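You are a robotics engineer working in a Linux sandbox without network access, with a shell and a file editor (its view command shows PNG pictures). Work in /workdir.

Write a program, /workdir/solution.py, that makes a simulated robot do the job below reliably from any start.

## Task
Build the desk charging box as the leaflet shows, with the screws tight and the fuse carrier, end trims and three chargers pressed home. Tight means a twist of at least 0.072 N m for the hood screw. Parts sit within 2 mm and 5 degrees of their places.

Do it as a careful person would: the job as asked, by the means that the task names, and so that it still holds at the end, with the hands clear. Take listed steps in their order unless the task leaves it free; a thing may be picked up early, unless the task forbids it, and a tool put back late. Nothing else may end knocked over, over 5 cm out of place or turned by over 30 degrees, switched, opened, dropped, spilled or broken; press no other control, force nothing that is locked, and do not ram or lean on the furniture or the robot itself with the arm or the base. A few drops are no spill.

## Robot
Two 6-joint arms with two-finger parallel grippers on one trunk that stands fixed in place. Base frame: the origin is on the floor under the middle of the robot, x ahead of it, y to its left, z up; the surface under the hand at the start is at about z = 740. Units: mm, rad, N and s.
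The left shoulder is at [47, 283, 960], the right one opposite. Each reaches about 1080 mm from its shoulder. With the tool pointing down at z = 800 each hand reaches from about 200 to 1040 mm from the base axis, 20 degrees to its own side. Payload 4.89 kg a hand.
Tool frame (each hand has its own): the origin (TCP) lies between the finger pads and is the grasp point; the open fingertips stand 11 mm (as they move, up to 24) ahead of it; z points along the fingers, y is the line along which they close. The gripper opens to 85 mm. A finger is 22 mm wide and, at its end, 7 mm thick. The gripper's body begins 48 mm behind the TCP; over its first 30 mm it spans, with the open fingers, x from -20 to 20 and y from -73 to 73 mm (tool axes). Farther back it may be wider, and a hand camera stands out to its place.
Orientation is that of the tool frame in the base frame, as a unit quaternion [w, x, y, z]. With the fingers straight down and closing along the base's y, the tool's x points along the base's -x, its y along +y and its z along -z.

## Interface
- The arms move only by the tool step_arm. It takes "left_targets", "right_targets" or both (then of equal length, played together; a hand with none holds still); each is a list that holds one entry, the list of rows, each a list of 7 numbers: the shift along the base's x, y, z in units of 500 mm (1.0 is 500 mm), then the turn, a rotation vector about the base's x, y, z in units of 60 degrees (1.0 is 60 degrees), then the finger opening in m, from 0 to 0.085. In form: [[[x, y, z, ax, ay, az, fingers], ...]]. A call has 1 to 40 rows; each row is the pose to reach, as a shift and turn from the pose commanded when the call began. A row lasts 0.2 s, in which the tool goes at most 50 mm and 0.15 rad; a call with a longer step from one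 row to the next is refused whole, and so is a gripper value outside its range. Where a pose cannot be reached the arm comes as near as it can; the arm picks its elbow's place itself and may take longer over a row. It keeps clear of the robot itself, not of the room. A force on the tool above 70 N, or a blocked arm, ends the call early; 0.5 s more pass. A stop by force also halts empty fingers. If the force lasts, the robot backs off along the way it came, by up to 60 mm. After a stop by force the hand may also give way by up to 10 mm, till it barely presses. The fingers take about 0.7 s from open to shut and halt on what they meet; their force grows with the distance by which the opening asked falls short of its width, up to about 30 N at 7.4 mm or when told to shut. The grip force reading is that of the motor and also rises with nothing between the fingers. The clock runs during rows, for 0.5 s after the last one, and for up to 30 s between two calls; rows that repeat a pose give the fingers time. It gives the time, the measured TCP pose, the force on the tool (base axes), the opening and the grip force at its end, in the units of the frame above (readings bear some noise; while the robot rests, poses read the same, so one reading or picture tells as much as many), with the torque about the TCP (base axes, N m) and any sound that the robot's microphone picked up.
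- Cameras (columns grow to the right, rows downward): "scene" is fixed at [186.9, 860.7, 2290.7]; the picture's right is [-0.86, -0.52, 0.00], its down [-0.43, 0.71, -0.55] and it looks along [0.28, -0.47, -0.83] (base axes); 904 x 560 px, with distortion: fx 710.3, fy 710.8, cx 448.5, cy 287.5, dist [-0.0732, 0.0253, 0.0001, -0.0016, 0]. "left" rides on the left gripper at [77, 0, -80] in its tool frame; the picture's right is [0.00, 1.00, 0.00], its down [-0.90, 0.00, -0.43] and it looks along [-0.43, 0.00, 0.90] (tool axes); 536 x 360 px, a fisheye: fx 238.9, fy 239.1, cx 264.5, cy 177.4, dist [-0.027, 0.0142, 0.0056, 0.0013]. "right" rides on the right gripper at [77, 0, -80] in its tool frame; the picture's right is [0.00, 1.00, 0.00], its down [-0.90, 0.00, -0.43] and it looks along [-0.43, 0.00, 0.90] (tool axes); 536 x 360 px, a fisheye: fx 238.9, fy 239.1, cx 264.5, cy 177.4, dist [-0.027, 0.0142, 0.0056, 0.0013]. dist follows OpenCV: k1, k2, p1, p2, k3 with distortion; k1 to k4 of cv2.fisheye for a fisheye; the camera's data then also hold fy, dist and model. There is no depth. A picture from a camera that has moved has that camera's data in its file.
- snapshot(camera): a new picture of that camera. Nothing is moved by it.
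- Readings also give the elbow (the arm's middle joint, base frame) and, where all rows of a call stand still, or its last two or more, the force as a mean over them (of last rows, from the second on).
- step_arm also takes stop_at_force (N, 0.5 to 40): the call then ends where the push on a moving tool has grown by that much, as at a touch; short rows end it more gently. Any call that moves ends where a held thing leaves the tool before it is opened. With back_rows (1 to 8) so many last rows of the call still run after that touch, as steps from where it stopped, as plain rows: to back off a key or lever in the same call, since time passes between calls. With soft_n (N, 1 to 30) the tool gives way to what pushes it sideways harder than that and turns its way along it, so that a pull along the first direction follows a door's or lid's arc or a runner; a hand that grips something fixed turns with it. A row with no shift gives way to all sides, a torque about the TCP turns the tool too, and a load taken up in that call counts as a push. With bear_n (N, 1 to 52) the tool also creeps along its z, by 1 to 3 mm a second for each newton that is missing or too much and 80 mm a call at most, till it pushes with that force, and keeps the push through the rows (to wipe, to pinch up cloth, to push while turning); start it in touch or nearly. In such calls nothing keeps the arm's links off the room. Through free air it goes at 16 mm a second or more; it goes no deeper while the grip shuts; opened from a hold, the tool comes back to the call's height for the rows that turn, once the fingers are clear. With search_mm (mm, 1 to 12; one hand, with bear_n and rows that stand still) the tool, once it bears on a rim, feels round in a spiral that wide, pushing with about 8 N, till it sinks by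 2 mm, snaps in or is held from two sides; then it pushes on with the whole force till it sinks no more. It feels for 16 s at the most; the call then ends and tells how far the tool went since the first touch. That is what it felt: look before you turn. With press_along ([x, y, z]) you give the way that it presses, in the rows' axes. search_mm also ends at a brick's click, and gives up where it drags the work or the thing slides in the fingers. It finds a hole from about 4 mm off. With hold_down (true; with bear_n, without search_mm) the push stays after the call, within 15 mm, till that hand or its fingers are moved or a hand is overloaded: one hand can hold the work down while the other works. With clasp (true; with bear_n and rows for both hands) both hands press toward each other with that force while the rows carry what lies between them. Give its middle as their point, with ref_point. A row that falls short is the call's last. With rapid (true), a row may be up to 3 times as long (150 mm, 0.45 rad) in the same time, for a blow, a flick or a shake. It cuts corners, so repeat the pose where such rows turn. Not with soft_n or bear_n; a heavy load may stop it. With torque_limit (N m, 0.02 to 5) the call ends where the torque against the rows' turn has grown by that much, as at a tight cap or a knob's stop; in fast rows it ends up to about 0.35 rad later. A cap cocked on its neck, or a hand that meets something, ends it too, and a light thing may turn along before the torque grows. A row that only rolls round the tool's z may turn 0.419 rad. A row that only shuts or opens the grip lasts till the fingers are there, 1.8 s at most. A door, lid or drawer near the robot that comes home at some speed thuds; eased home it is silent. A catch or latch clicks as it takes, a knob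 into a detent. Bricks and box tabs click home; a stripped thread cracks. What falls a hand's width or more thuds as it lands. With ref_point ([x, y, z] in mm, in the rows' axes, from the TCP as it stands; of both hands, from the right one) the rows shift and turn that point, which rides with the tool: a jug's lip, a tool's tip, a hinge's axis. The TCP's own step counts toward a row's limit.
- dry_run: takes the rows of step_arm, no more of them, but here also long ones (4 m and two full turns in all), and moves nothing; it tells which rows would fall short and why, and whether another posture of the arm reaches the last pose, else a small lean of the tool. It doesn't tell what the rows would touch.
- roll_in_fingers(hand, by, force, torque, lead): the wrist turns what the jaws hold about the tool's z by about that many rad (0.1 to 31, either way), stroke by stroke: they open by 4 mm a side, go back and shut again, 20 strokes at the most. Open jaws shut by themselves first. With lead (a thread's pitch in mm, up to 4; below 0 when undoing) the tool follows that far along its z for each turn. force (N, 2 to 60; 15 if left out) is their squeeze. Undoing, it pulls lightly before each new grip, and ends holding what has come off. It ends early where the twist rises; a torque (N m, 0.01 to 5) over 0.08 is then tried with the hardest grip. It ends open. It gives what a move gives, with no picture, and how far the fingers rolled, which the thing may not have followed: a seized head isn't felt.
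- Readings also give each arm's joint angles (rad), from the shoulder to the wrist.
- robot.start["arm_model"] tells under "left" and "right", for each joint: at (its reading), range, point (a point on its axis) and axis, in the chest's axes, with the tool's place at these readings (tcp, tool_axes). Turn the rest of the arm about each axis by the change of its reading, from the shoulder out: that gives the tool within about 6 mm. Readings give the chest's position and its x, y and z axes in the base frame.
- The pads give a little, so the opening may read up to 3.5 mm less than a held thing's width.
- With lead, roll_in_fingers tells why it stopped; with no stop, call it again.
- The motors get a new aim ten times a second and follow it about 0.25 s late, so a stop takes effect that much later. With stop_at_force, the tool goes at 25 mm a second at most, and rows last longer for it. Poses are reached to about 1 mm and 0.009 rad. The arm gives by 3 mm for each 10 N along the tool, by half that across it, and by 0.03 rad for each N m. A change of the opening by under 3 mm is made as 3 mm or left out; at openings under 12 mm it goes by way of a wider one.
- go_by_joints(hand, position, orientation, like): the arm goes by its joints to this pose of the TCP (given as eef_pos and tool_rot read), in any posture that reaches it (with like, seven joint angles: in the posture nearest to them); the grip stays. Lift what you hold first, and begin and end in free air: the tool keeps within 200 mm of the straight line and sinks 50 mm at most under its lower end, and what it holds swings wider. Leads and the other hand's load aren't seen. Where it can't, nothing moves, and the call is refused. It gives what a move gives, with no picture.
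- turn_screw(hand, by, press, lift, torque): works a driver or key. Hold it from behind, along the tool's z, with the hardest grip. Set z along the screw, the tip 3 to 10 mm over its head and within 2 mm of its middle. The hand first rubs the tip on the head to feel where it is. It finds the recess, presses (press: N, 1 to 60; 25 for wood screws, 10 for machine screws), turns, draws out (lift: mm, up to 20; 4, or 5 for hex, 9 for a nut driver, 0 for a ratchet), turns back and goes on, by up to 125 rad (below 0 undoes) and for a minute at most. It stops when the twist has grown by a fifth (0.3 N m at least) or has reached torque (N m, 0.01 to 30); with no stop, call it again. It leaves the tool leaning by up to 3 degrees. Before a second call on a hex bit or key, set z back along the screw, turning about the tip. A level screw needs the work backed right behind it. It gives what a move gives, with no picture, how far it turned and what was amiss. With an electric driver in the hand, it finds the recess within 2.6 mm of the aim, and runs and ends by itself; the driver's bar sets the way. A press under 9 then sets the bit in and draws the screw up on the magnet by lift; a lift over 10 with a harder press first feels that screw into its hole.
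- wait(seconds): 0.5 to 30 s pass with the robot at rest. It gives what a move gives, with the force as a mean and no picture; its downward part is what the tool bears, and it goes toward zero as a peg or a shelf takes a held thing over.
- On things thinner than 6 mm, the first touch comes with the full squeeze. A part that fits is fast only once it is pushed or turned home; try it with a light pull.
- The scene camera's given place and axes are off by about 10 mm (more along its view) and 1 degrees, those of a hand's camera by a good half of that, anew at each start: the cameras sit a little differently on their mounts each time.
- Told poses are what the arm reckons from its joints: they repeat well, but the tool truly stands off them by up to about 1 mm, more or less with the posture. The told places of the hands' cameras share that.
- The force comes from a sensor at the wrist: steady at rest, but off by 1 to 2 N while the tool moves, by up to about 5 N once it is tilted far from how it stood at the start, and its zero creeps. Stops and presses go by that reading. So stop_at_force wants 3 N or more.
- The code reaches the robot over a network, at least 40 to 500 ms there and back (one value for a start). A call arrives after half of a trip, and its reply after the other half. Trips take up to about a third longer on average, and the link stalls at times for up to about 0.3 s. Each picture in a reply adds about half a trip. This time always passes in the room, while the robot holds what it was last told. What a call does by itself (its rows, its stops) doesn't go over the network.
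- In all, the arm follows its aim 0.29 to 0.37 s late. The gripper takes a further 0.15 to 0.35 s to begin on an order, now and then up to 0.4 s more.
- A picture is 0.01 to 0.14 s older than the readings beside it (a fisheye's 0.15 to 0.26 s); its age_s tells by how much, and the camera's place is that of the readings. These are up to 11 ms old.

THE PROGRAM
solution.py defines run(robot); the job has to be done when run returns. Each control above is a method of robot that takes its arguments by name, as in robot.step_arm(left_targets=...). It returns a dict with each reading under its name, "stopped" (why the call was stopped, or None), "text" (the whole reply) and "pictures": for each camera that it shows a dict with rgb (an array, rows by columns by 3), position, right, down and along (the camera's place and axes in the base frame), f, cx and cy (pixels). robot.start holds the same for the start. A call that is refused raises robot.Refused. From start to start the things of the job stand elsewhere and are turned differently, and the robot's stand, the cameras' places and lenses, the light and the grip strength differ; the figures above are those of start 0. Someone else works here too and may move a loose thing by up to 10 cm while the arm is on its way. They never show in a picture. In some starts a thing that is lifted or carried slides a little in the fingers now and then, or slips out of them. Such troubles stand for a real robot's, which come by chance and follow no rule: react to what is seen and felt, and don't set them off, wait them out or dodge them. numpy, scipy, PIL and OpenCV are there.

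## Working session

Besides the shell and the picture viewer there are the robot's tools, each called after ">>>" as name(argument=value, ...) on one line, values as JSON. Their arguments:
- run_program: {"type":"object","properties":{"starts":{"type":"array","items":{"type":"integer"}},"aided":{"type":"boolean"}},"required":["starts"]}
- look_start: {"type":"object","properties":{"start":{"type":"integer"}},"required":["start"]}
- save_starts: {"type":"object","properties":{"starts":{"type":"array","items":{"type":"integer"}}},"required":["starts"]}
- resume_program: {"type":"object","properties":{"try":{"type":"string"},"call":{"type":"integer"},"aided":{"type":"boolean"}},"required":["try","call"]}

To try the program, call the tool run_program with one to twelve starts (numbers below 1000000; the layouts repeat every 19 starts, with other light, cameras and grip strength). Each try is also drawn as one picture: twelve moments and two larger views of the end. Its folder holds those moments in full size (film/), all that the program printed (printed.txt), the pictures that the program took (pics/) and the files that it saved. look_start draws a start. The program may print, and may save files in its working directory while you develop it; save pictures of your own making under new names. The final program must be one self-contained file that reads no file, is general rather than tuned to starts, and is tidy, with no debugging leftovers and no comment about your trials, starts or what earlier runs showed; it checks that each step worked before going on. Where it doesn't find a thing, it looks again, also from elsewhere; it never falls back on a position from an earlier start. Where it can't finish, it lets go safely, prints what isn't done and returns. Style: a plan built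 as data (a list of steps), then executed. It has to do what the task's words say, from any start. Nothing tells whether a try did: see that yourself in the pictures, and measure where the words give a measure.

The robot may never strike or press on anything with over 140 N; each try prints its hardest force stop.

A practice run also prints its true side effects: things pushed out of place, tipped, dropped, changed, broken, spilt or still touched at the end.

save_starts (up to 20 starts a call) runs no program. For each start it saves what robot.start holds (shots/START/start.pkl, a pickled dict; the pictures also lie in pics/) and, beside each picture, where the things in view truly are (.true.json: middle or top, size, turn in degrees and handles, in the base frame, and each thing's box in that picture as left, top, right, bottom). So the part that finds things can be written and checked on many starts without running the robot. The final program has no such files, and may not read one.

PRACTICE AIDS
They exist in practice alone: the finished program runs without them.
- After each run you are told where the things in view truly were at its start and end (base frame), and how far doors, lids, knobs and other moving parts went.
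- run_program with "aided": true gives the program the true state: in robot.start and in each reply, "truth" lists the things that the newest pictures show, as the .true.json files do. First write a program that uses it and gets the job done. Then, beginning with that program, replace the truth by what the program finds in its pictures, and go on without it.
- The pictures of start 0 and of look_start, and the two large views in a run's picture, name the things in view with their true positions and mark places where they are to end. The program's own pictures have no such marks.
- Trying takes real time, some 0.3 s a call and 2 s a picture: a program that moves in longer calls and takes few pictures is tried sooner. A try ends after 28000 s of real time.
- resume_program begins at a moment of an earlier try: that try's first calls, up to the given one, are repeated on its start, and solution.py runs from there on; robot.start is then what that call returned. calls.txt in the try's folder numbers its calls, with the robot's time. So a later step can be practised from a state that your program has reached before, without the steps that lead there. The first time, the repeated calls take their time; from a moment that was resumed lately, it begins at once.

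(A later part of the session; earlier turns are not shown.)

View /workdir/runs/037_start99/film.png

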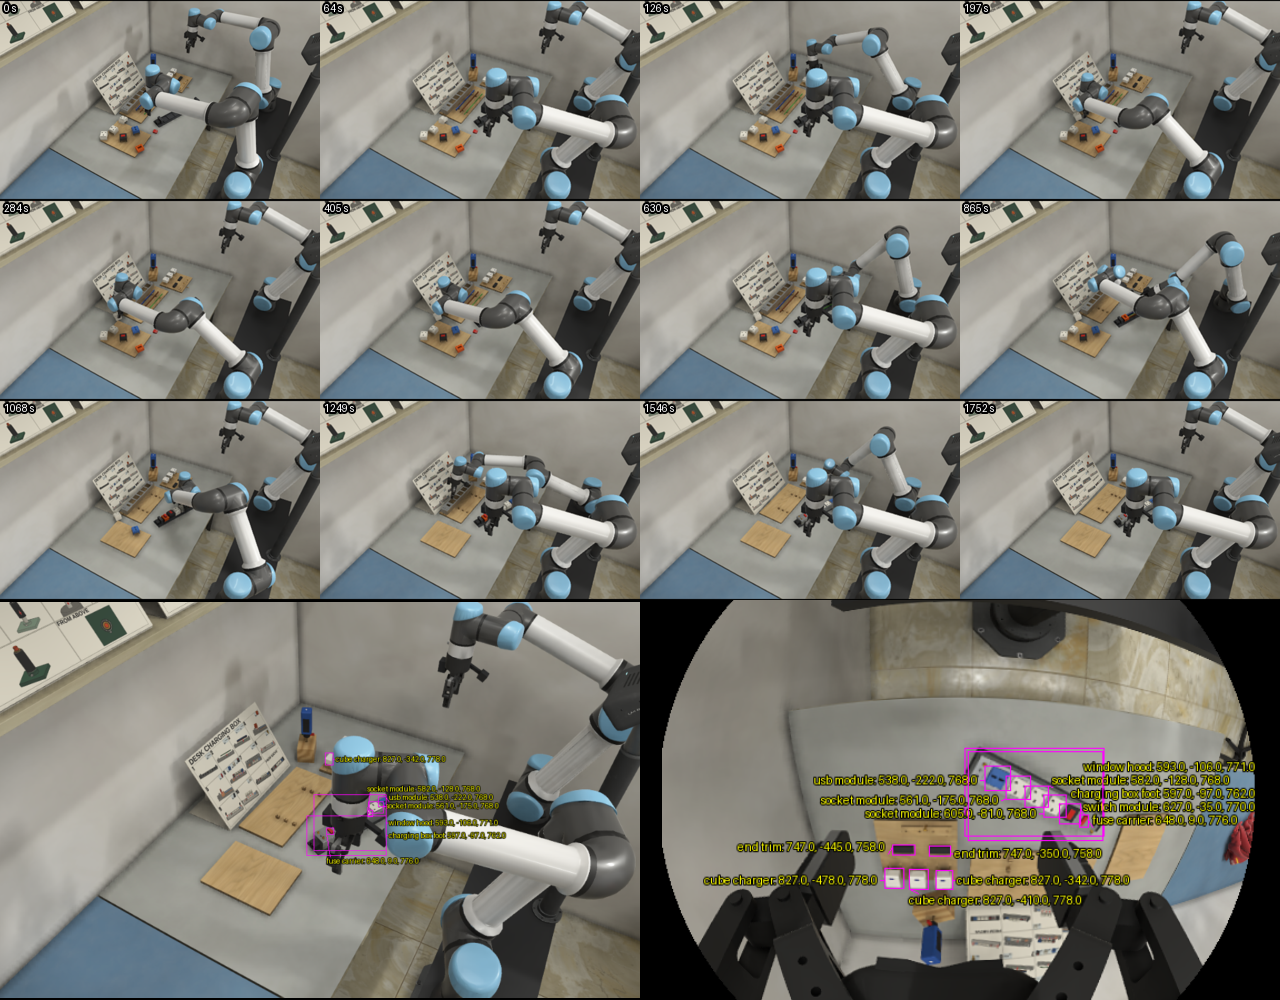

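View /workdir/runs/037_start99/pics/843_right.png

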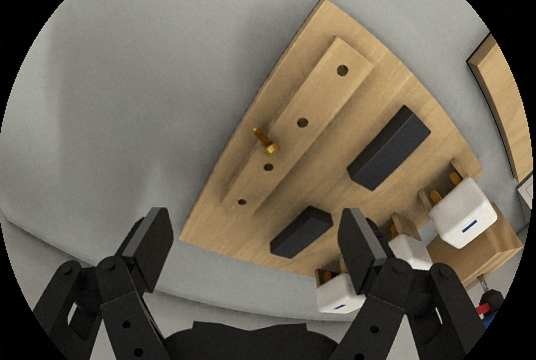

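```bash
cd /workdir && cat src/h_grasps.py src/n_screwer.py; tail -130 runs/037_start99/calls.txt | cut -c1-160
```

```text
# ---------------------------------------------------------------- grasps

# For each kind: the axis along which the fingers close, and the piece of the part that they may take.
MODULE_HOLDS = [(1, (-22.4, 22.4, -22.4, 22.4, 2, 36)), (0, (-22.4, 22.4, -22.4, 22.4, 20, 36))]
HOLDS = {
    "foot": [(1, (-60, 60, -34, 34, 0, 8))],
    "hood": [(1, (-30, 30, -29, 29, 0, 39))],
    "fuse block": [(axis, (-19, 19, -22.5, 22.5, 0, 26)) for axis in (1, 0, 2)],
    "fuse carrier": [(axis, (-6, 6, -13, 13, 0, 29)) for axis in (0, 1, 2)],
    "switch": MODULE_HOLDS, "socket": MODULE_HOLDS, "usb": MODULE_HOLDS,
    "trim": [(axis, (-11, 11, -28, 28, 0, 12)) for axis in (0, 1, 2)],
    "charger": [(axis, (-21.5, 21.5, -22, 22, 20, 48)) for axis in (1, 0)],
    "driver": [(axis, (-21, 21, -21, 21, 125, 225.7)) for axis in (0, 1)],
    **{colour + " bar": [(axis, (-45, 45, -2.5, 2.5, 0, 10 if colour == "green" else 18)) for axis in (1, 2)]
       for colour in LANES},
}


@dataclass(eq=False)
class Grasp:
    tool: np.ndarray    # the tool's pose in the part's frame
    width: float
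    cost: float
    grounded: bool = False  # the fingertips go down until they rest on something
    rough: bool = False     # the thing may turn as the fingers close

    @property
    def slant(self):
        """Degrees between the fingers and the part's own downward direction."""
        return 180 - tilt(self.tool)


def make_grasps(kind):
    shape, grasps = SHAPES[kind], []
    for axis, span in HOLDS[kind]:
        box = Boxes.spanning([span])
        middle, half = box.centres[0], box.halves[0]
        width, across = 2 * half[axis], np.eye(3)[axis]
        face = grid(*[[0] if k == axis else np.linspace(-0.95, 0.95, 20) * half[k] for k in range(3)]).reshape(-1, 3)
        area = 4 * half.prod() / half[axis]
        body = Boxes.union([hand_boxes(width).only(np.arange(11) % 4 > 1), hand_boxes(width).only(np.arange(11) > 7)])
        for degrees in range(0, 360, 15):
            along = turn(across, degrees)[:3, :3] @ (X if axis == 2 else -Z)
            aside = np.cross(across, along)
            extent, breadth = abs(along) @ half, abs(aside) @ half
            offsets = (0,) if degrees % 45 else (0, -max(8, breadth - 11), max(8, breadth - 11))
            for depth, offset in itertools.product((4, 6, 9, 13, 18, 24, 32, 45), offsets):
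                tip = depth - extent
                under = (abs(face @ aside - offset) < 11) & (face @ along < tip) & (face @ along > tip - 37)
                touch = under.mean() * area
                if depth > 2 * extent + 3 or touch < min(80, 0.2 * area) or (depth > 32 and extent < 30):
                    continue
                centre = middle + along * (tip - finger_reach(width)) + aside * offset
                cost = (8 / np.sqrt(touch) + abs(offset) / 30 + 0.3 * (degrees % 90 > 0)
                        + 0.2 * (axis != HOLDS[kind][0][0]))
                for side in SIDES:
                    tool = pose(np.column_stack([side * aside, side * across, along]), centre)
                    if body.at(tool).clearance(shape.bulk, 5) > 1.5:
                        grasps.append(Grasp(tool, width, cost))
    return sorted(grasps, key=lambda grasp: grasp.cost)


def rib_grasps():
    """By the rib between two windows, for a hood that lies too far off to be taken by its sides."""
    rib, pads = shift(-1, 0, 37.5), shift(z=finger_reach(10) - 13)
    return [Grasp(rib @ turn(X, lean) @ pads @ turn(Z, yaw) @ DOWN, 10.0, 3 + abs(lean) / 30)
            for lean in steps(30, 10) for yaw in (90, -90)]


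@functools.cache
def grasps_of(kind):
    return make_grasps(kind) + rib_grasps() * (kind == "hood")


HEAD, SHANK, SCREW_LENGTH, HEAD_HELD_FROM = 8.8, 4.1, 16.4, 11.8


def head_grasps():
    """From above a screw, with its head off the middle of the pads so that they keep clear of the hood's pin."""
    return [Grasp(turn(Z, roll) @ shift(3.5, 0, HEAD_HELD_FROM + 0.8 * on_board + finger_reach(HEAD)) @ flip @ DOWN,
                  HEAD, 0.1 * (roll % 180 != 90) + 0.1 * (flip is HALF_TURN) + on_board, on_board)
            for on_board in (False, True) for roll in range(0, 360, 30) for flip in (np.eye(4), HALF_TURN)]


def pinches(place):
    """Ways to nip a lying screw from any side, good enough to carry it to a free spot."""
    head, grasps = carry(place, 14 * Z), []
    grounded = abs(tilt(place) - LYING_TILT) < 8
    for yaw in range(0, 360, 15):
        level = flat(*head[:2], head[2] - 3, yaw)
        beads = carry(inverse(level) @ place, BEADS[:, :3])
        for lean, corner in ((0, 11), (0, 4), (0, 18), (15, 5), (-15, 5), (30, 2.5), (-30, 2.5)):
            side = np.sign(lean or 1)
            tips = shift(-side * corner) @ turn(Y, -lean) @ shift(11 * side)
            between_pads = abs(beads[:, 0] - tips[0, 3]) < 11 + BEADS[:, 3]
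            low, high = (bound((beads[:, 1] + sign * BEADS[:, 3])[between_pads])
                         for bound, sign in ((min, -1), (max, 1)))
            tool = level @ shift(y=(low + high) / 2) @ tips @ shift(z=finger_reach(high - low)) @ DOWN
            askew = abs(np.sin(2 * np.radians(yaw - heading(place))))
            cost = 1 + askew + (high - low) / 20 + abs(corner - 11) / 20 + abs(lean) / 60
            grasps.append(Grasp(inverse(place) @ tool, high - low, cost, grounded, True))
    return grasps


def screw_grasps(place):
    """Ways to take a screw that does not stand on its tip."""
    if tilt(place) > 155:
        return [Grasp(turn(Z, roll) @ shift(along, 0, 7 - finger_reach(SHANK)), SHANK, abs(along) / 20)
                for roll in range(0, 360, 10) for along in (0, -7.5, 7.5)]
    level = flat(*place[:3, 3], np.degrees(np.arctan2(place[1, 2], place[0, 2])))
    run, rise = np.sin(np.radians(tilt(place))), np.cos(np.radians(tilt(place)))
    grounded = abs(tilt(place) - LYING_TILT) < 8
    tips = level @ shift(6 * run - 11, 0, -0.2 if grounded else 3 * rise - 2)
    return [Grasp(inverse(place) @ tips @ shift(z=finger_reach(SHANK)) @ flip @ DOWN, SHANK, cost, grounded)
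            for flip, cost in ((HALF_TURN, 0.0), (np.eye(4), 0.2))] + pinches(place)


def driver_grasps():
    """From behind, slanted so that the arm reaches farther and its camera sees the bit's tip."""
    handle, pads = shift(z=200.7), finger_reach(42) - 18.75
    return [Grasp(handle @ turn(Z, yaw) @ turn(Y, -slant) @ shift(z=pads + slant / 5) @ DOWN,
                  42.0, slant / 20) for slant in (20, 27, 33) for yaw in range(0, 360, 90)]


def back(tool, distance):
    return tool @ shift(z=-distance)


def swept_hand(width, play, distance=45):
    """The room that a hand needs to come in opened by this much a side, and to close."""
    opening = min(OPEN, width + 2 * play)
    wide = hand_boxes(opening)
    wide = Boxes(wide.centres - (0, 0, distance / 2), wide.axes, wide.halves + (0, 0, distance / 2))
    return Boxes.union([wide, finger_boxes(width)])


# ---------------------------------------------------------------- screws and driver

HOOD_TOP = FLOOR + 39
SCREW_STARTED, SCREW_HOME = 6.0, 12.0   # depths of a screw's tip under the hood's top
BIT_TIP, STAND_TOP = 5.5, 70.0
TIGHT = 0.072


class Screwer(Fitter):
    """Starts the screws with the fingers and tightens them with the driver."""

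    driver_home = None  # the driver's pose in its stand

    def find_hole(self, hole, radius, views, others):
        spot = dark_spot(hole, radius, views, others)
        log("  hole", None if spot is None else (spot - hole[:3, 3]).round(1))
        return hole if spot is None else pose(hole[:3, :3], spot)

    def stir(self, arm, radius):
        """Under a light push, moves the held screw round in small circles and rolls it to and fro."""
        axis, angles = arm.tool @ inverse(arm.grip), np.linspace(0, 4 * np.pi, 17)
        circles = [moved(about(axis, turn(Z, 20 * np.sin(a / 2))) @ arm.tool,
                         radius * np.array([np.cos(a), np.sin(a), 0]))
                   for a in angles]
        arm.bear(4, [*circles, arm.tool, arm.tool])

    def stands_in(self, screw, mouth):
        """Notes it if a screw that was thought to be loose stands in this hole."""
        tip = carry(inverse(self.one("foot").place @ mouth), screw.place[:3, 3])
        if screw in self.lying() and tilt(screw.place) < 15 and np.hypot(*tip[:2]) < 5 and tip[2] < 1 - SCREW_STARTED:
            screw.seat = mouth @ shift(z=max(tip[2], -SCREW_HOME))
            self.place_box(self.one("foot").place)
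        return screw.seat is not None

    def start(self, step):
        """Stands a screw in its hole, far enough in for it to stay upright."""
        foot, screw, mouth = self.one("foot"), self.choose("screw"), shift(*step.seat[:2], HOOD_TOP)
        self.locate(foot)
        if self.stands_in(screw, mouth):
            return
        started, side, before = mouth @ shift(z=-7), np.sign(step.seat[1]), foot.place
        ways = [(grasp, foot.place @ started @ turn(Z, 90 * side - np.degrees(np.arctan2(*grasp.tool[1::-1, 3]))))
                for grasp in head_grasps()]
        hold = self.fetch(screw, self.holds(screw, ways))
        arm, attitude = hold.arm, pose((inverse(before) @ hold.target)[:3, :3])

        def tool_for(point):
            return moved(foot.place @ attitude, point - foot.place[:3, 3]) @ arm.grip

        self.go(arm, tool_for(carry(foot.place @ mouth, 14 * Z)))
        views, carried = self.look_past(arm)
        self.see_box(views, carried)
        hole = self.find_hole(foot.place @ mouth, 2.8, views, carried)
        beside = carry(hole, (0, 7.5 * side, 0))
        arm.slide(tool_for(beside + 5 * Z), pace=10)
        if not arm.feel(tool_for(beside - 5 * Z), pace=1):
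            raise Trouble("the screw's tip does not find the hood")
        log("  probe", (arm.tool - tool_for(beside))[:3, 3].round(1))
        arm.grip = shift(z=(arm.tool - tool_for(beside))[2, 3]) @ arm.grip
        for _ in range(4):
            arm.send([*arm.line(arm.tool, moved(arm.tool, 8 * Z), 4), tool_for(carry(hole, 13 * Z))])
            hole = self.find_hole(hole, 2.8, *self.look_past(arm))
            goal = tool_for(hole[:3, 3])
            arm.settle(moved(goal, 2 * Z), within=0.5)
            arm.feel(moved(goal, -11 * Z), pace=1)
            log("  touch", (arm.tool - goal)[:3, 3].round(1))
            for radius in (1.2, 1.8):
                if -arm.above(goal) < SCREW_STARTED:
                    self.stir(arm, radius)
                    log("  stirred", (arm.tool - goal)[:3, 3].round(1), arm.force)
            if -arm.above(goal) > SCREW_STARTED:
                self.let_go(arm, 3.0)
                screw.place = foot.place @ started
                self.see_screw(screw, self.close_views(screw, arm), Boxes())
                screw.seat, screw.doubtful = started, False
                return
        raise Trouble("the screw does not go into its hole")

    def see_screw(self, screw, views, carried):
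        """Where the head of a screw that should stand in its hole is."""
        seen = glints(carry(screw.place, 13 * Z), 11, views, Boxes.union([carried, self.screens(screw)]))
        score, found = fit_screw(screw.place, seen, (3, 3, 0.01, 1e-3, 1e-3, 1e-3))
        log("HEAD %.2f" % score, rel(screw.place, found))
        if score < 0.55 or gap(screw.place, found)[0] > 5:
            screw.seat, screw.doubtful = None, True
            raise Trouble("the screw does not stand in its hole")
        return found[:2, 3]

    # ---- the driver

    def driving(self, arm, grip, screw):
        """The handiest pose of the driver with its tip on the hood's top at this screw, or None."""
        obstacles, trials = self.obstacles(self.one("driver")), []
        for yaw in range(0, 360, 15):
            place = flat(*screw.place[:2, 3], TABLE + HOOD_TOP - BIT_TIP, yaw)
            tools = place @ grip, moved(place @ grip, 40 * Z)
            if (all(self.posture_fits(arm, tool, obstacles, 15) for tool in tools)
                    and hand_boxes(OPEN).at(tools[0]).clearance(obstacles) > 15):
                joints = arm.solve(tools[1])
                trials.append((abs(joints[2] - 1.5) + abs(joints[4] - np.pi / 2) + 0.3 * abs(joints[5]), place))
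        return min(trials, key=lambda trial: trial[0])[1] if trials else None

    def take_driver(self, screw):
        """Takes the driver with a hold that reaches this screw, and as many of the others as can be."""
        driver = self.one("driver")
        self.locate(self.one("stand"))
        self.locate(driver)
        if self.driver_home is None:
            self.driver_home = turn(Z, heading(inverse(self.one("stand").place) @ driver.place))
        holds = []
        for arm, grasp in itertools.product(self.arms, driver_grasps()):
            missed = [other for other in self.all("screw") if self.driving(arm, grasp.tool, other) is None]
            stretched = arm.solve(moved(driver.place @ grasp.tool, 105 * Z)) is None
            if screw not in missed:
                holds.append(Pick(arm, grasp, 7.0, grasp.cost + 3 * len(missed) + stretched))
        return self.fetch(driver, cheapest(holds)).arm

    def tighten(self, step):
        """Runs a started screw home. The driver starts when it is pushed and clicks when the screw is tight."""
        screw, arm = self.seated(step), self.driver_hand()
        self.locate(self.one("foot"))
        if arm is None or self.troubles > 1 or self.driving(arm, arm.grip, screw) is None:
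            self.free_hands()
            arm = self.take_driver(screw)
        place = self.driving(arm, arm.grip, screw)
        if place is None:
            raise Trouble("the driver does not reach the screw")
        self.go(arm, moved(place, 38 * Z) @ arm.grip)
        views, carried = self.look_past(arm)
        self.see_box(views, carried)
        place[:2, 3] = self.see_screw(screw, views, carried)
        arm.slide(moved(place, 14 * Z) @ arm.grip, pace=8)
        self.check_hold(arm)
        arm.settle(moved(place, 14 * Z) @ arm.grip)
        goal, idle = place @ arm.grip, arm.torque[2]
        arm.feel(moved(goal, -2 * Z), pace=1)
        log("  touch", (arm.tool - goal)[:3, 3].round(1))
        first = arm.tool
        for radius in (0, 0, 0, 1.5, 2.5, 3.5):
            self.jiggle(arm, radius, 14) if radius else arm.bear(14)
            log("  drive", (arm.tool - goal)[:3, 3].round(1), arm.force, arm.torque[2] - idle)
            if "click" in arm.text:
                break
        tight = arm.torque[2] - idle > TIGHT and arm.above(goal) < 2.5
        screw.seat = shift(*step.seat[:2], max(screw.seat[2, 3] + arm.above(first), step.seat[2]))
        self.draw_out(arm, idle)
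        self.place_box(self.one("foot").place)
        if not tight:
            raise Trouble("the screw did not come tight")
        screw.seat, screw.fast = shift(*step.seat), True

    def draw_out(self, arm, idle):
        """Takes the push and then the twist off the bit, so that it leaves the screw without lifting the box."""
        arm.slide(moved(arm.tool, 0.3 * Z))
        log("  eased", arm.force, arm.torque[2] - idle)
        for _ in range(8):
            if arm.torque[2] - idle < 0.04:
                break
            arm.send([about(arm.tool @ inverse(arm.grip), turn(Z, 0.7)) @ arm.tool] * 2)
            log("  untwist", arm.force, arm.torque[2] - idle)
        arm.slide(moved(arm.tool, 6 * Z), pace=1)
        log("  out", arm.force, arm.torque[2] - idle)
        arm.slide(moved(arm.tool, 20 * Z), pace=10)

    def driver_hand(self):
        """The hand that holds the driver from behind, or None."""
        arm = self.holder(self.one("driver"))
        return arm if arm and tilt(arm.grip) > 135 else None

    def driver_stowed(self):
        driver = self.one("driver")
        return (driver in self.lying() and tilt(driver.place) < 10
                and np.linalg.norm(driver.place[:3, 3] - self.one("stand").place[:3, 3]) < 10)

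    def free_hands(self):
        if self.driver_hand():
            self.stow_driver()
        super().free_hands()

    def stow_driver(self, _step=None):
        """Stands the driver in its stand as it stood."""
        driver, stand = self.one("driver"), self.one("stand")
        self.locate(stand)
        ways = [(grasp, stand.place @ self.driver_home) for grasp in driver_grasps()]
        arm, depth = self.driver_hand() or self.fetch(driver, self.holds(driver, ways)).arm, STAND_TOP - BIT_TIP
        ways = [self.driver_home @ turn(Z, yaw) for yaw in (0, 10, -10, 20, -20)]
        home = next((way for height in (depth + 20, depth + 12) for way in ways
                     if arm.solve(moved(stand.place @ way @ arm.grip, height * Z)) is not None), ways[0])
        self.go(arm, moved(stand.place @ home @ arm.grip, (depth + 12) * Z))
        views, carried = self.look_past(arm)
        score, place = hunt(stand.shape, stand.place, views, Boxes.union([self.screens(stand), carried]),
                            nudges(stand.place, 9), ON_TABLE)
        log("  stand %.2f" % score, rel(stand.place, place))
        if score < 0.6 * trusted("stand"):
            stand.doubtful = True
            raise Trouble("the stand does not show where it was")
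        stand.place = place
        hole = self.find_hole(stand.place @ shift(z=STAND_TOP), 4.0, views, carried)
        goal = hole @ shift(z=-STAND_TOP) @ home @ arm.grip
        arm.settle(moved(goal, (depth + 4) * Z))
        arm.feel(moved(goal, -4 * Z), pace=3)
        log("  touch", (arm.tool - goal)[:3, 3].round(1), arm.force)
        for radius in (1.5, 2.5):
            if arm.above(goal) > 6:
                self.jiggle(arm, radius)
                arm.feel(moved(arm.tool, -(arm.above(goal) + 4) * Z), pace=3)
                log("  jiggled", (arm.tool - goal)[:3, 3].round(1), arm.force)
        if arm.above(goal) > 6:
            arm.slide(moved(goal, (depth + 12) * Z), pace=10)
            raise Trouble("the driver does not go into its stand")
        self.let_go(arm, 7.0)
        self.locate(driver)
656 1486.4 s step_arm
657 1489.0 s step_arm
658 1490.6 s step_arm
659 1490.8 s snapshot
660 1492.5 s step_arm
661 1494.2 s step_arm
662 1495.8 s step_arm
663 1499.0 s step_arm
664 1500.8 s step_arm
665 1502.4 s step_arm
666 1504.6 s step_arm
667 1504.7 s snapshot
668 1509.8 s step_arm
669 1511.0 s step_arm
670 1511.2 s snapshot
671 1515.2 s wait
672 1520.1 s step_arm
673 1521.9 s step_arm
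674 1525.8 s step_arm
675 1526.0 s snapshot
676 1531.1 s step_arm
677 1533.5 s step_arm
678 1533.7 s snapshot
679 1538.2 s wait
680 1539.9 s step_arm
681 1541.3 s step_arm
682 1541.5 s snapshot
683 1545.9 s step_arm
684 1546.1 s snapshot
685 1549.9 s step_arm
686 1550.1 s snapshot
687 1551.4 s step_arm
688 1553.0 s step_arm
689 1554.7 s step_arm
690 1557.3 s step_arm
691 1559.1 s step_arm
692 1560.7 s step_arm
693 1560.9 s snapshot
694 1566.0 s step_arm
695 1569.6 s step_arm
696 1569.7 s snapshot
697 1572.0 s step_arm
698 1574.5 s step_arm
699 1576.2 s step_arm
700 1576.3 s snapshot
701 1578.1 s step_arm
702 1579.7 s step_arm
703 1582.7 s step_arm
704 1584.5 s step_arm
705 1586.1 s step_arm
706 1588.2 s step_arm
707 1588.4 s snapshot
708 1593.2 s step_arm
709 1593.4 s snapshot
710 1596.4 s wait
711 1597.8 s step_arm
712 1600.5 s step_arm
713 1600.7 s snapshot
714 1605.8 s step_arm
715 1606.0 s snapshot
716 1609.5 s wait
717 1611.1 s step_arm
718 1613.8 s step_arm
719 1614.0 s snapshot
720 1618.0 s step_arm
721 1618.1 s snapshot
722 1621.1 s step_arm
723 1621.3 s snapshot
724 1623.7 s step_arm
725 1623.8 s snapshot
726 1628.9 s step_arm
727 1630.5 s step_arm
728 1630.7 s snapshot
729 1634.2 s wait
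730 1635.8 s step_arm
731 1637.9 s step_arm
732 1638.1 s snapshot
733 1643.1 s step_arm
734 1643.3 s snapshot
735 1646.7 s wait
736 1648.4 s step_arm
737 1650.4 s step_arm
738 1650.6 s snapshot
739 1655.8 s step_arm
740 1659.0 s step_arm
741 1659.2 s snapshot
742 1662.7 s wait
743 1664.3 s step_arm
744 1665.9 s step_arm
745 1666.1 s snapshot
746 1670.7 s step_arm
747 1670.9 s snapshot
748 1674.7 s step_arm
749 1674.9 s snapshot
750 1678.3 s step_arm
751 1678.5 s snapshot
752 1682.5 s step_arm
753 1682.7 s snapshot
754 1686.2 s wait
755 1687.8 s step_arm
756 1689.1 s step_arm
757 1689.3 s snapshot
758 1693.7 s step_arm
759 1693.9 s snapshot
760 1697.5 s wait
761 1699.1 s step_arm
762 1702.0 s step_arm
763 1702.2 s snapshot
764 1707.3 s step_arm
765 1709.0 s step_arm
766 1709.1 s snapshot
767 1712.7 s wait
768 1714.3 s step_arm
769 1717.9 s step_arm
770 1718.0 s snapshot
771 1722.7 s step_arm
772 1722.8 s snapshot
773 1726.7 s step_arm
774 1726.8 s snapshot
775 1729.5 s step_arm
776 1729.7 s snapshot
777 1733.3 s step_arm
778 1733.4 s snapshot
779 1737.0 s wait
780 1738.8 s step_arm
781 1740.9 s step_arm
782 1741.1 s snapshot
783 1745.3 s step_arm
784 1745.5 s snapshot
785 1751.6 s step_arm
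```

```bash
cd /workdir && cat dev/lib.py; cat src/f_screws.py src/j_finder.py
```

```text
"""loads src/*.py into one namespace, plus offline helpers"""
import glob, pickle, os, json, time
for _f in sorted(glob.glob('/workdir/src/*.py')):
    exec(compile(open(_f).read(), _f, 'exec'))
log=print
def rel(A, B):
    r = inverse(A) @ B; return '%s %s' % (r[:3, 3].round(2), np.degrees(rotation_vector(r)).round(1))
from PIL import Image, ImageDraw
np.set_printoptions(suppress=True, linewidth=170, precision=2)
def tile(ims, cols, out='/workdir/pics/a.png'):
    ims=[Image.fromarray(i) if isinstance(i,np.ndarray) else i for i in ims]
    w=max(i.size[0] for i in ims);h=max(i.size[1] for i in ims)
    W=Image.new('RGB',(w*cols,h*((len(ims)+cols-1)//cols)))
    for i,im in enumerate(ims): W.paste(im,((i%cols)*w,(i//cols)*h))
    W.save(out)
def q2R(q): return Rotation.from_quat([q[1], q[2], q[3], q[0]]).as_matrix()
def table_white(pics):
    px=np.concatenate([p['rgb'][20:200:3,90:440:3].reshape(-1,3) for p in pics]).astype(float)
    ch=px/px.sum(1,keepdims=True).clip(1); ok=(abs(ch-1/3).max(1)<0.06)&(px.mean(1)>70)
    return np.median(px[ok],0)
def old_views(run):
    V=[pickle.load(open(f,'rb')) for f in sorted(glob.glob(f'/workdir/runs/{run}/v*.pkl'))]
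    out=[None]*len(V)
    for h in ('left','right'):
        ids=[i for i,v in enumerate(V) if v['cam']==h]
        if not ids: continue
        m=find_mount([V[i]['pic'] for i in ids[:4]]); w=table_white([V[i]['pic'] for i in ids])
        for i in ids:
            p=V[i]['pic']; R=Rotation.from_matrix(np.column_stack([p['right'],p['down'],p['along']])).as_matrix()@MOUNT[:3,:3].T
            T=pose(R,V[i]['p']); out[i]=View(p,T,m,w,gripper_boxes(85).grown(1).at(T)); out[i].truth=V[i]['truth']; out[i].hand=h
    return out
class Zoom:
    def __init__(s, view, P, half, size=420, gain=1, gamma=1, up=None):
        w=unit(np.asarray(P,float)-view.eye); r=unit(np.cross(w,up if up is not None else (Z if abs(w[2])<.97 else X))); u=np.cross(r,w)
        s.view=view; s.P=np.asarray(P,float); s.r=r; s.u=u; s.w=w; s.k=size/2/half; s.size=size
        t=(np.arange(size)+.5-size/2)/s.k; G=s.P+t[None,:,None]*r-t[:,None,None]*u; uv=view.project(G).astype(np.float32)
        im=cv2.remap(view.image,uv[...,0],uv[...,1],cv2.INTER_CUBIC)
        s.im=Image.fromarray((255*np.clip(im*gain/255,0,1)**gamma).astype(np.uint8)); s.d=ImageDraw.Draw(s.im)
    def px(s,Q):
        d=np.asarray(Q,float)-s.view.eye; q=s.view.eye+d*((s.P-s.view.eye)@s.w/(d@s.w))[...,None]-s.P
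        return np.stack([q@s.r,-q@s.u],-1)*s.k+s.size/2
    def shape(s,shape,T,others=None,col=(0,255,0)):
        for x,y in s.px(carry(T,Edges(shape,T,s.view,others).points)): s.d.rectangle([x-1,y-1,x,y],fill=col)
        return s
    def text(s,t): s.d.text((3,3),str(t),fill=(255,255,0)); return s
def ortho(view,T,xr,yr,k=8,gain=1,gamma=1,step=5,label=''):
    xs=np.arange(xr[0],xr[1],1/k)+.5/k; ys=np.arange(yr[1],yr[0],-1/k)-.5/k
    G=carry(T,np.stack(np.broadcast_arrays(xs[None],ys[:,None],0.),-1)); uv=view.project(G).astype(np.float32)
    im=Image.fromarray((255*np.clip(cv2.remap(view.image,uv[...,0],uv[...,1],cv2.INTER_CUBIC)*gain/255,0,1)**gamma).astype(np.uint8)); d=ImageDraw.Draw(im,'RGBA')
    for x in np.arange(np.ceil(xr[0]/step)*step,xr[1],step): u=(x-xr[0])*k; d.line([(u,0),(u,len(ys))],fill=(255,255,0,45)); d.text((u+1,0),'%g'%x,fill=(255,255,0,255))
    for y in np.arange(np.ceil(yr[0]/step)*step,yr[1],step): v=(yr[1]-y)*k; d.line([(0,v),(len(xs),v)],fill=(255,255,0,45)); d.text((0,v+1),'%g'%y,fill=(255,255,0,255))
    d.text((30,12),label,fill=(0,255,255,255)); return im
def desc(T): return 'p %s yaw %.1f tilt %.1f'%(T[:3,3].round(1),heading(T),tilt(T))
def load_view(run,n):
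    d=pickle.load(open(glob.glob(f'/workdir/runs/{run}*')[0]+f'/w{n:03d}.pkl' if not os.path.isdir(f'/workdir/runs/{run}') else f'/workdir/runs/{run}/w{n:03d}.pkl','rb')); p=d['pic']; p['rgb']=cv2.imdecode(d['png'],1)
    v=View(p,d['tool'],d['mount'],d['white'],Boxes(**d['screens'])); v.d=d; v.n=n; v.picture=p; return v
def load_views(run):
    r=run if os.path.isdir(f'/workdir/runs/{run}') else os.path.basename(glob.glob(f'/workdir/runs/{run}*')[0])
    return [load_view(r,n) for n in range(len(glob.glob(f'/workdir/runs/{r}/w*.pkl')))]
def offline(state, cls=None, start=None):
    d=pickle.load(open(state,'rb')); s=int(state.split('_start')[1].split('/')[0]) if start is None else start
    class R: start=pickle.load(open(f'/workdir/shots/{s%19}/start.pkl','rb'))
    c=(cls or Fitter)(R); c.room=Boxes(**d['room']); c.things=[Thing(**t) for t in d['things']]; vars(c).update(d.get('more', {}))
    for a,st in zip(c.arms,d['arms']):
        vars(a).update(st); a.held=None if st['held'] is None else c.things[st['held']]
        a.tool=c.home(a); a.joints=a.solve(a.tool)
    return c
def draw_screw(z,T,col=(0,255,0)):
    n=z.size; yy,xx=np.mgrid[:n,:n]; m=np.zeros((n,n),np.uint8)
    for b,(x,y) in zip(BEADS,z.px(carry(T,BEADS[:,:3]))): m|=((xx-x)**2+(yy-y)**2<(b[3]*z.k)**2)
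    for cnt in cv2.findContours(m,cv2.RETR_LIST,cv2.CHAIN_APPROX_NONE)[0]:
        for x,y in cnt[::3,0]: z.d.point((int(x),int(y)),fill=col)
    return z
NAME={'charging box foot':'foot','green busbar':'green bar','brown busbar':'brown bar','blue busbar':'blue bar','fuse block':'fuse block','switch module':'switch','socket module':'socket','usb module':'usb','window hood':'hood','fuse carrier':'fuse carrier','hood screw':'screw','end trim':'trim','cube charger':'charger'}
def all_truth(V):
    out={}
    for v in V:
        for t in v.d['truth'] or []: out[(t['name'],*np.round(np.array(t['centre'][:2])/3))]=dict(t,kind=NAME.get(t['name'],t['name']))
    return list(out.values())
def survey_views(run):
    V=load_views(run); out=[]
    for h in ('right','left'):
        W=[v for v in V if v.d['hand']==h]; m=find_mount([v.picture for v in W[:4]])
        N=[View(v.picture,v.tool,m,(1,1,1),v.screens) for v in W]; w=table_grey(N[:4])
        for n,v in zip(N,W): n.white=w.astype(np.float32); n.d=v.d; n.n=v.n; n.picture=v.picture
        out+=N
    return sorted(out,key=lambda v:v.n)


# ---------------------------------------------------------------- seeing screws

# A screw's outline as a cluster of balls: x, y, z and radius.
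BEADS = np.array([(0, 0, z, 2.05) for z in np.linspace(2.05, 12, 8)]
                 + [(2.15 * np.cos(a), 2.15 * np.sin(a), 14.1, 2.3) for a in np.arange(10) * np.pi / 5])
LYING_TILT = 78.0


def yellow_spots(view, corner, far, scale):
    """From 0 to 1, how much yellower than its surroundings each pixel of a window is. scale is in pixels per mm."""
    colours = cv2.GaussianBlur(view.image[corner[1]:far[1], corner[0]:far[0]], (0, 0), 0.5) / view.white + 0.08
    yellow = np.log(colours[..., :2].mean(2) / colours[..., 2])
    disc = cv2.getStructuringElement(cv2.MORPH_ELLIPSE, (2 * int(6 * scale) + 3,) * 2)
    ground = np.clip(cv2.morphologyEx(cv2.blur(yellow, (3, 3)), cv2.MORPH_OPEN, disc), 0, 0.5) + 0.04
    return np.clip((yellow - ground) / (0.72 - 0.6 * ground), 0, 1)


class Glint:
    """The brass that one view shows round a point."""

    def __init__(self, view, point, radius, others):
        depth = np.linalg.norm(point - view.eye)
        self.eye, self.scale = view.eye, view.lens.focal[0] / depth
        middle, half = view.project(point), 1.25 * (radius + 8) * self.scale
        corner = np.clip(np.round(middle - half), 0, view.lens.size - 8).astype(int)
        far = np.clip(np.round(middle + half), corner + 8, view.lens.size).astype(int)
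        stride = int(self.scale / 2.2) + 1
        brass = yellow_spots(view, corner, far, self.scale).T[::stride, ::stride].ravel()
        rays = view.rays(grid(range(corner[0], far[0], stride), range(corner[1], far[1], stride)).reshape(-1, 2))
        near = np.linalg.norm(np.cross(rays, point - view.eye), axis=1) < radius
        self.rays, self.brass, self.area = rays[near], brass[near], (stride / self.scale) ** 2
        self.view, self.others = view, others

    def mask(self, place):
        """Leaves out the pixels in which something stands before the screw."""
        ends = carry(place, [(0, 0, 0), (0, 0, 16)]) - self.eye
        axis = ends[1] - ends[0]
        across = axis - self.rays * (self.rays @ axis)[:, None]
        share = np.clip(-(across @ ends[0]) / ((across ** 2).sum(1) + 1e-6), 0.15, 1)
        depth = ((ends[0] + share[:, None] * axis) * self.rays).sum(1) - 2.5
        self.open = self.view.sees(self.eye + self.rays * depth[:, None], self.others)

    def cover(self, place, blur):
        beads = carry(place, BEADS[:, :3]) - self.eye
        aside = np.sqrt(np.maximum((beads ** 2).sum(1) - (self.rays[self.open] @ beads.T) ** 2, 0))
        return 0.5 + 0.5 * np.tanh((BEADS[:, 3] - aside).max(1) / (blur + 0.9 / self.scale))


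def glints(point, radius, views, others):
    return [Glint(view, point, radius, others) for view in views if view.lens.covers(view.project(point), 8)]


def fit_screw(place, seen, slack, axes=None, blurs=(1.2, 0.5, 0.1)):
    """Moves a screw's outline onto the brass seen. Gives the overlap, from 0 to 1, and the pose."""
    if not seen:
        return 0.0, place
    pivot = pose(np.eye(3) if axes is None else axes[:3, :3], carry(place, (0, 0, 10)))
    slack, state = np.array(slack, float), np.zeros(6)

    def placed(six):
        return pivot @ twist(six) @ inverse(pivot) @ place

    def misfit(six, blur):
        return np.concatenate([(g.cover(placed(six), blur) - g.brass[g.open]) * 3 * np.sqrt(g.area) for g in seen]
                              + [six / slack])

    for blur in blurs:
        for glint in seen:
            glint.mask(placed(state))
        for _ in range(4):
            here = misfit(state, blur)
            steps = np.diag([0.05, 0.05, 0.05, 0.005, 0.005, 0.005])
            rows = np.column_stack([(misfit(state + step, blur) - here) / step.sum() for step in steps])
            change = np.linalg.lstsq(rows, -here, rcond=None)[0]
            state = state + change / max(1.0, np.linalg.norm(change[:3]) / 2, np.linalg.norm(change[3:]) / 0.3)
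    covers = [(g.cover(placed(state), 0.1), g.brass[g.open], g.area) for g in seen]
    both = sum(area * cover @ brass for cover, brass, area in covers)
    return 2 * both / (sum(area * (cover @ cover + brass @ brass) for cover, brass, area in covers) + 6), placed(state)


def search_screw(point, views, others):
    """Finds a screw near a point, however it lies or stands."""
    seen = glints(point, 15, views, others)
    attitudes = [np.eye(4), turn(X, 180), *[turn(Z, yaw) @ turn(Y, LYING_TILT) for yaw in range(0, 360, 60)]]
    trials = [fit_screw(shift(*point) @ attitude @ shift(z=-10), seen, (8, 8, 4, 0.5, 0.5, 1), blurs=(1.5, 0.6))
              for attitude in attitudes]
    place = max(trials, key=lambda trial: trial[0])[1]
    seen = glints(carry(place, (0, 0, 8)), 12, views, others)
    score, place = fit_screw(place, seen, (8, 8, 8, 1, 1, 1), blurs=(0.4, 0.1))
    for slant, within, height in ((0.0, 40, 14.0), (LYING_TILT, 14, 4.9), (180.0, 20, 2.4)):
        head = carry(place, (0, 0, 14))
        for ground in (TABLE, BOARD):
            if abs(tilt(place) - slant) < within and abs(head[2] - ground - height) < 2:
                at_rest = fit_screw(tilted_screw(moved(place, (ground + height - head[2]) * Z), slant), seen,
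                                    (8, 8, 0.01, 1e-3, 1e-3, 1), blurs=(0.4, 0.1))
                if at_rest[0] > score - 0.04:
                    return at_rest
    return score, tilted_screw(place, tilt(place))


def tilted_screw(place, slant):
    """A screw with its head in the same spot, tilted by this much about its own y axis, which lies level."""
    yaw = np.degrees(np.arctan2(place[1, 2], place[0, 2]))
    return flat(*carry(place, (0, 0, 14)), yaw) @ turn(Y, slant) @ shift(z=-14)


# ---------------------------------------------------------------- searching the table

# The small parts in the order of the search: their colour, their size, and the heights of their tops.
FAMILIES = ((("fuse block",), "orange", 40, (766, 778)), (("usb",), "blue", 40, (778, 790)),
            (("switch", "trim"), "black", 36, (752, 764, 788)), (("fuse carrier",), "red", 20, (752, 764)),
            (("socket", "charger"), "white", 45, (780, 795)), (("screw",), "brass", 10, (745, 756, 766)))
LARGE = ("foot", "hood", "green bar", "brown bar", "blue bar", *BOARDS, "stand")
FORKS = TABLE + 22
TABLE_DEPTH, TABLE_WIDTH = 800, 1300

# Where furniture and tall things may stand as long as the table has not been seen.
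UNSEEN = Boxes.spanning([(500, 2000, -900, 900, TABLE, 966), (890, 2000, -900, 900, TABLE, 1100),
                         (0, 2000, -900, -565, 0, 2000)])


def rests(kind):
    """The ways in which a large thing may rest, the usual one first."""
    if kind == "driver":
        return [shift(z=ground + 21) @ turn(Y, 90) @ turn(Z, roll) @ shift(z=-170)
                for ground in (TABLE, BOARD) for roll in range(0, 360, 90)]
    if kind not in PARTS:
        return [shift(z=TABLE)]
    rolls, grounds = ((0, 90, -90, 180), (BOARD, TABLE)) if kind == "hood" else ((0, 90), (FORKS, BOARD, TABLE))
    return [shift(z=ground - SHAPES[kind].bulk.at(turn(X, roll)).bottom()) @ turn(X, roll)
            for roll in rolls for ground in grounds]


class Finder(Eyes):
    """Surveys the table and finds things again that have gone astray."""

    surveyed = False

    def sweep(self, stagger=0):
        """Wide pictures of the whole table from high above."""
        views = []
        for arm, outer, inner in ((self.right, -400, -130), (self.left, 470, 170)):
            stations = (630, outer, 0), (780, outer, -15), (780, inner, -15), (630, inner, 0)
            for x, y, pitch in stations if arm.held is None else ():
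                arm.asked = OPEN
                with contextlib.suppress(NoWay):
                    self.go(arm, shift(x - stagger, y + arm.sign * stagger, 1010) @ turn(Y, pitch) @ DOWN)
                    views.append(self.picture(arm))
        return views

    def look_over(self, points, distance):
        views = []
        for point in points:
            with contextlib.suppress(NoWay):
                views.append(self.look(point, distance))
        return views

    def calibrate(self, views):
        """Finds how each camera sits on its hand and how it shows grey. Gives the views put right."""
        for arm in self.arms:
            pictures = [view.picture for view in views if view.arm is arm]
            arm.mount = find_mount(pictures or [self.robot.start["pictures"][arm.name]])
            arm.white = table_grey([view for view in views if view.arm is arm] or views)
        return [View(view.picture, view.tool, view.arm.mount, view.arm.white, view.screens) for view in views]

    def survey(self, _step=None):
        """Finds the furniture and every part."""
        self.room = Boxes.union([TABLE_TOP, UNSEEN])
        for thing in self.things:
            thing.lost = True
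        views = self.calibrate(self.sweep(self.rng.choice((40, 70)) * (self.troubles > 0)))
        chart = Chart(views, shift(), (380, 1150), (-700, 720))
        for kind in LARGE:
            self.find_large(self.one(kind), chart)
        self.find_driver(views)
        if any(self.one(kind).lost for kind in (*BOARDS, "stand", "driver")):
            raise Trouble("the boards and the driver's stand do not all show")
        self.find_room(views)
        tray = self.one("tray").place
        views += self.look_over(carry(tray, [(-60, -70, 12), (-60, 70, 12), (50, 70, 12), (50, -70, 12)]), 215)
        self.find(self.things, views)
        self.surveyed = True

    def find_driver(self, views):
        """Looks for the driver in its stand."""
        driver, stand = self.one("driver"), self.one("stand")
        score, place = best_way_round(driver.shape, stand.place, views, self.screens(driver),
                                      (5, 5, 2, 0.02, 0.02, 0.5), 8)
        log("driver %.2f" % score, desc(place))
        if score > trusted("driver"):
            driver.place, driver.lost, driver.doubtful = place, False, True

    def find_room(self, views):
        """Finds the leaflet behind the bars, and the walls by the dark creases at their feet."""
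        leaflet, board = self.one("leaflet"), self.one("bar board").place
        board = board @ (HALF_TURN if board[0, 0] < 0 else shift())
        foot = board @ shift(SHAPES["bar board"].high[0])
        score, leaflet.place = hunt(leaflet.shape, foot @ turn(Y, LEAFLET_LEAN), views, self.screens(),
                                    nudges(foot, 48, 4, 4), (10, 10, 0.01, 1e-4, 1e-4, 0.1))
        log("leaflet %.2f" % score, desc(leaflet.place))
        if score < trusted("leaflet"):
            raise Trouble("the leaflet does not show")
        leaflet.lost = False
        frame = flat(*leaflet.place[:2, 3], 0, heading(leaflet.place))
        tray = carry(inverse(frame), self.one("tray").centre)[1]
        walls = []
        for axis, xs, ys in ((0, (100, 400), (-600, 600)), (1, (-450, 100), (tray - 500, tray - 170))):
            chart = Chart(views, frame, xs, ys)
            chart.cover(self.obstacles().grown(8).only(np.arange(len(self.obstacles())) >= len(self.room)))
            walls.append(chart.crease(axis))
        log("walls", walls)
        behind, right = walls[0] or 130, walls[1] or tray - 230
        self.room = Boxes.union([TABLE_TOP, Boxes.spanning([(behind, 600, -1500, 1500, 0, 2000),
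                                                            (-1500, 600, right - 300, right, 0, 2000)]).at(frame)])
        self.table = frame, (behind - TABLE_DEPTH + 20, behind - 30), (right + 50, right + TABLE_WIDTH - 25)

    def find_large(self, thing, chart):
        shape = self.box_shape() if thing.kind == "foot" else thing.shape
        others, allowed = self.screens(thing, *self.fitted() * (thing.kind == "foot")), 1.0
        wooden = [other.shape.bulk.at(other.place) for other in self.lying(thing) if other.kind in BOARDS]
        if wooden and "wood" in shape.colours:
            distances = Boxes.union(wooden).distances(chart.plane + (TABLE + 5) * Z).min(1)
            allowed = (distances > 20).reshape(chart.plane.shape[:2])
        chart.cover(Boxes())
        best = 0.0, None
        for rest in rests(thing.kind):
            place = chart.scan(shape, rest, allowed)[1]
            reach, ways = 75 if thing.kind in BOARDS else 15, 4 if thing.kind == "tray" else 2 // len(shape.twins)
            for way in ways_round(shape, place, ways):
                moves = nudges(shift(*place[:3, 3]), reach, 2.5, 2 + 4 * (shape.radius < 90))
                best = max(best, hunt(shape, way, chart.views, others, moves, LYING), key=lambda pair: pair[0])
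            if best[0] > 0:
                moves = nudges(best[1], 7.5, 1.5, 2 + 10 * (shape.radius < 90))
                best = hunt(shape, best[1], chart.views, others, moves, LYING)
            log("large", thing.kind, "%.2f" % best[0], desc(best[1]))
            if best[0] > trusted(thing.kind) and not self.surveyed:
                break
        if best[0] > 0.15:
            thing.place, thing.lost, thing.doubtful = best[1], False, True
            self.place_box(self.one("foot").place)

    def ground(self, point):
        """The height of what a thing would rest on at this point."""
        heights = np.arange(TABLE - 1, TABLE + 90, 2.0)
        inside = self.obstacles().distances(point * (1, 1, 0) + heights[:, None] * Z).min(1) < 0
        return heights[inside].max() + 1

    def identify(self, wanted, point, least=0.0):
        """Looks closely at a spot of the table for one of these small parts."""
        kinds = sorted({thing.kind for thing in wanted if thing.lost})
        points = [point + (self.ground(point) + min(SHAPES[kind].high - SHAPES[kind].low) / 2) * Z for kind in kinds]
        with contextlib.suppress(NoWay):
            views = self.look_round(points[0], 2, 125 if "screw" in kinds else 155)
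            found = [(*self.recognise(kind, point, views, self.screens()), kind) for kind, point in zip(kinds, points)]
            score, place, kind = max(found, key=lambda item: item[0])
            log("small", *["%s %.2f" % (k, s) for s, _, k in found], desc(place))
            shape = SHAPES[kind]
            centre, alike = carry(place, shape.middle), [t for t in self.lying() if t.kind in {w.kind for w in wanted}]
            is_new = all(np.linalg.norm(t.centre - centre) > shape.radius / 2 for t in alike)
            if score > max(least, trusted(kind)) and is_new and (kind == "screw" or not self.buried(centre)):
                thing = next(thing for thing in wanted if thing.lost and thing.kind == kind)
                thing.place, thing.lost, thing.doubtful = place, False, False

    def find_small(self, wanted, chart, colour, size, heights, anywhere):
        """Looks closely at the likeliest spots of the chart until these parts, all of one colour, are found."""
        tried = []
        while any(thing.lost for thing in wanted) and len(tried) < len(wanted) + 3:
            known = [t for t in self.lying()
                     if t.kind not in BOARDS and (not anywhere or {colour, "grey"} & {*t.shape.colours})]
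            known = [t for t in known if not (anywhere and t.kind == "hood" and colour not in ("white", "black"))]
            chart.cover(Boxes.union([t.shape.bulk.at(t.place).grown(4) for t in known]))
            point = chart.blob(colour, size, (*heights, *(np.add(heights, 40) if anywhere else ())), tried)
            if point is None:
                return
            tried.append(point)
            self.identify(wanted, point)

    def find_on_box(self, thing, least):
        """Looks for a small part all along the box, where the charts do not tell it from what is fitted."""
        spots = carry(self.one("foot").place, grid(np.arange(-165, 181, 31), [0], [0]).reshape(-1, 3)) * (1, 1, 0)
        for spot in sorted([thing.centre * (1, 1, 0), *spots], key=lambda spot: np.linalg.norm(spot - thing.centre)):
            if thing.lost:
                self.identify([thing], spot, least)

    def charts(self, views):
        """Ever more thorough looks at the table, beginning with the given views."""
        frame, xs, ys = self.table
        yield Chart(views, *self.table, 2.5), False
        yield Chart(views, *self.table, 2.5), True
        yield Chart(self.sweep(55), *self.table, 2.5), False
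        rows = [grid(np.linspace(xs[0] + 130, xs[1] - 110, 4)[::way], [y], [TABLE])
                for y, way in zip(np.linspace(ys[0] + 80, ys[1] - 80, 7), SIDES * 4)]
        views = self.look_over(carry(frame, np.reshape(rows, (-1, 3))), 250)
        yield Chart(views, *self.table, 2.5), False
        yield Chart(views, *self.table, 2.5), True

    def find(self, wanted, views):
        for count, (chart, anywhere) in enumerate(self.charts(views)):
            for thing in wanted:
                if thing.lost and thing.kind == "driver":
                    self.find_driver(chart.views)
                if thing.lost and thing.kind in (*LARGE, "driver") and not anywhere:
                    self.find_large(thing, chart)
            for kinds, colour, size, heights in FAMILIES:
                family = [thing for thing in wanted if thing.kind in kinds]
                self.find_small(family, chart, colour, size, heights, anywhere)
            if anywhere and self.surveyed and wanted[0].shape.radius < 50:
                self.find_on_box(wanted[0], CLEARLY if count < 2 else 0.0)
            missing = [thing.kind for thing in wanted if thing.lost]
            if not missing:
                return
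        raise Trouble("not found: " + ", ".join(missing))

    def locate(self, thing):
        """Makes sure of where a thing is, and searches for it if it has gone astray."""
        if thing.lost or (thing.doubtful and (thing.misses > 2 or not self.examine(thing))):
            thing.lost, thing.misses = True, 0
            log("searching", thing.kind)
            near = np.array([*thing.centre[:2], TABLE + 20])
            self.find([thing], self.look_round(near, 3, 260))
            if thing.doubtful and not self.examine(thing):
                thing.lost = True
                raise Trouble(f"the {thing.kind} does not show clearly")
```

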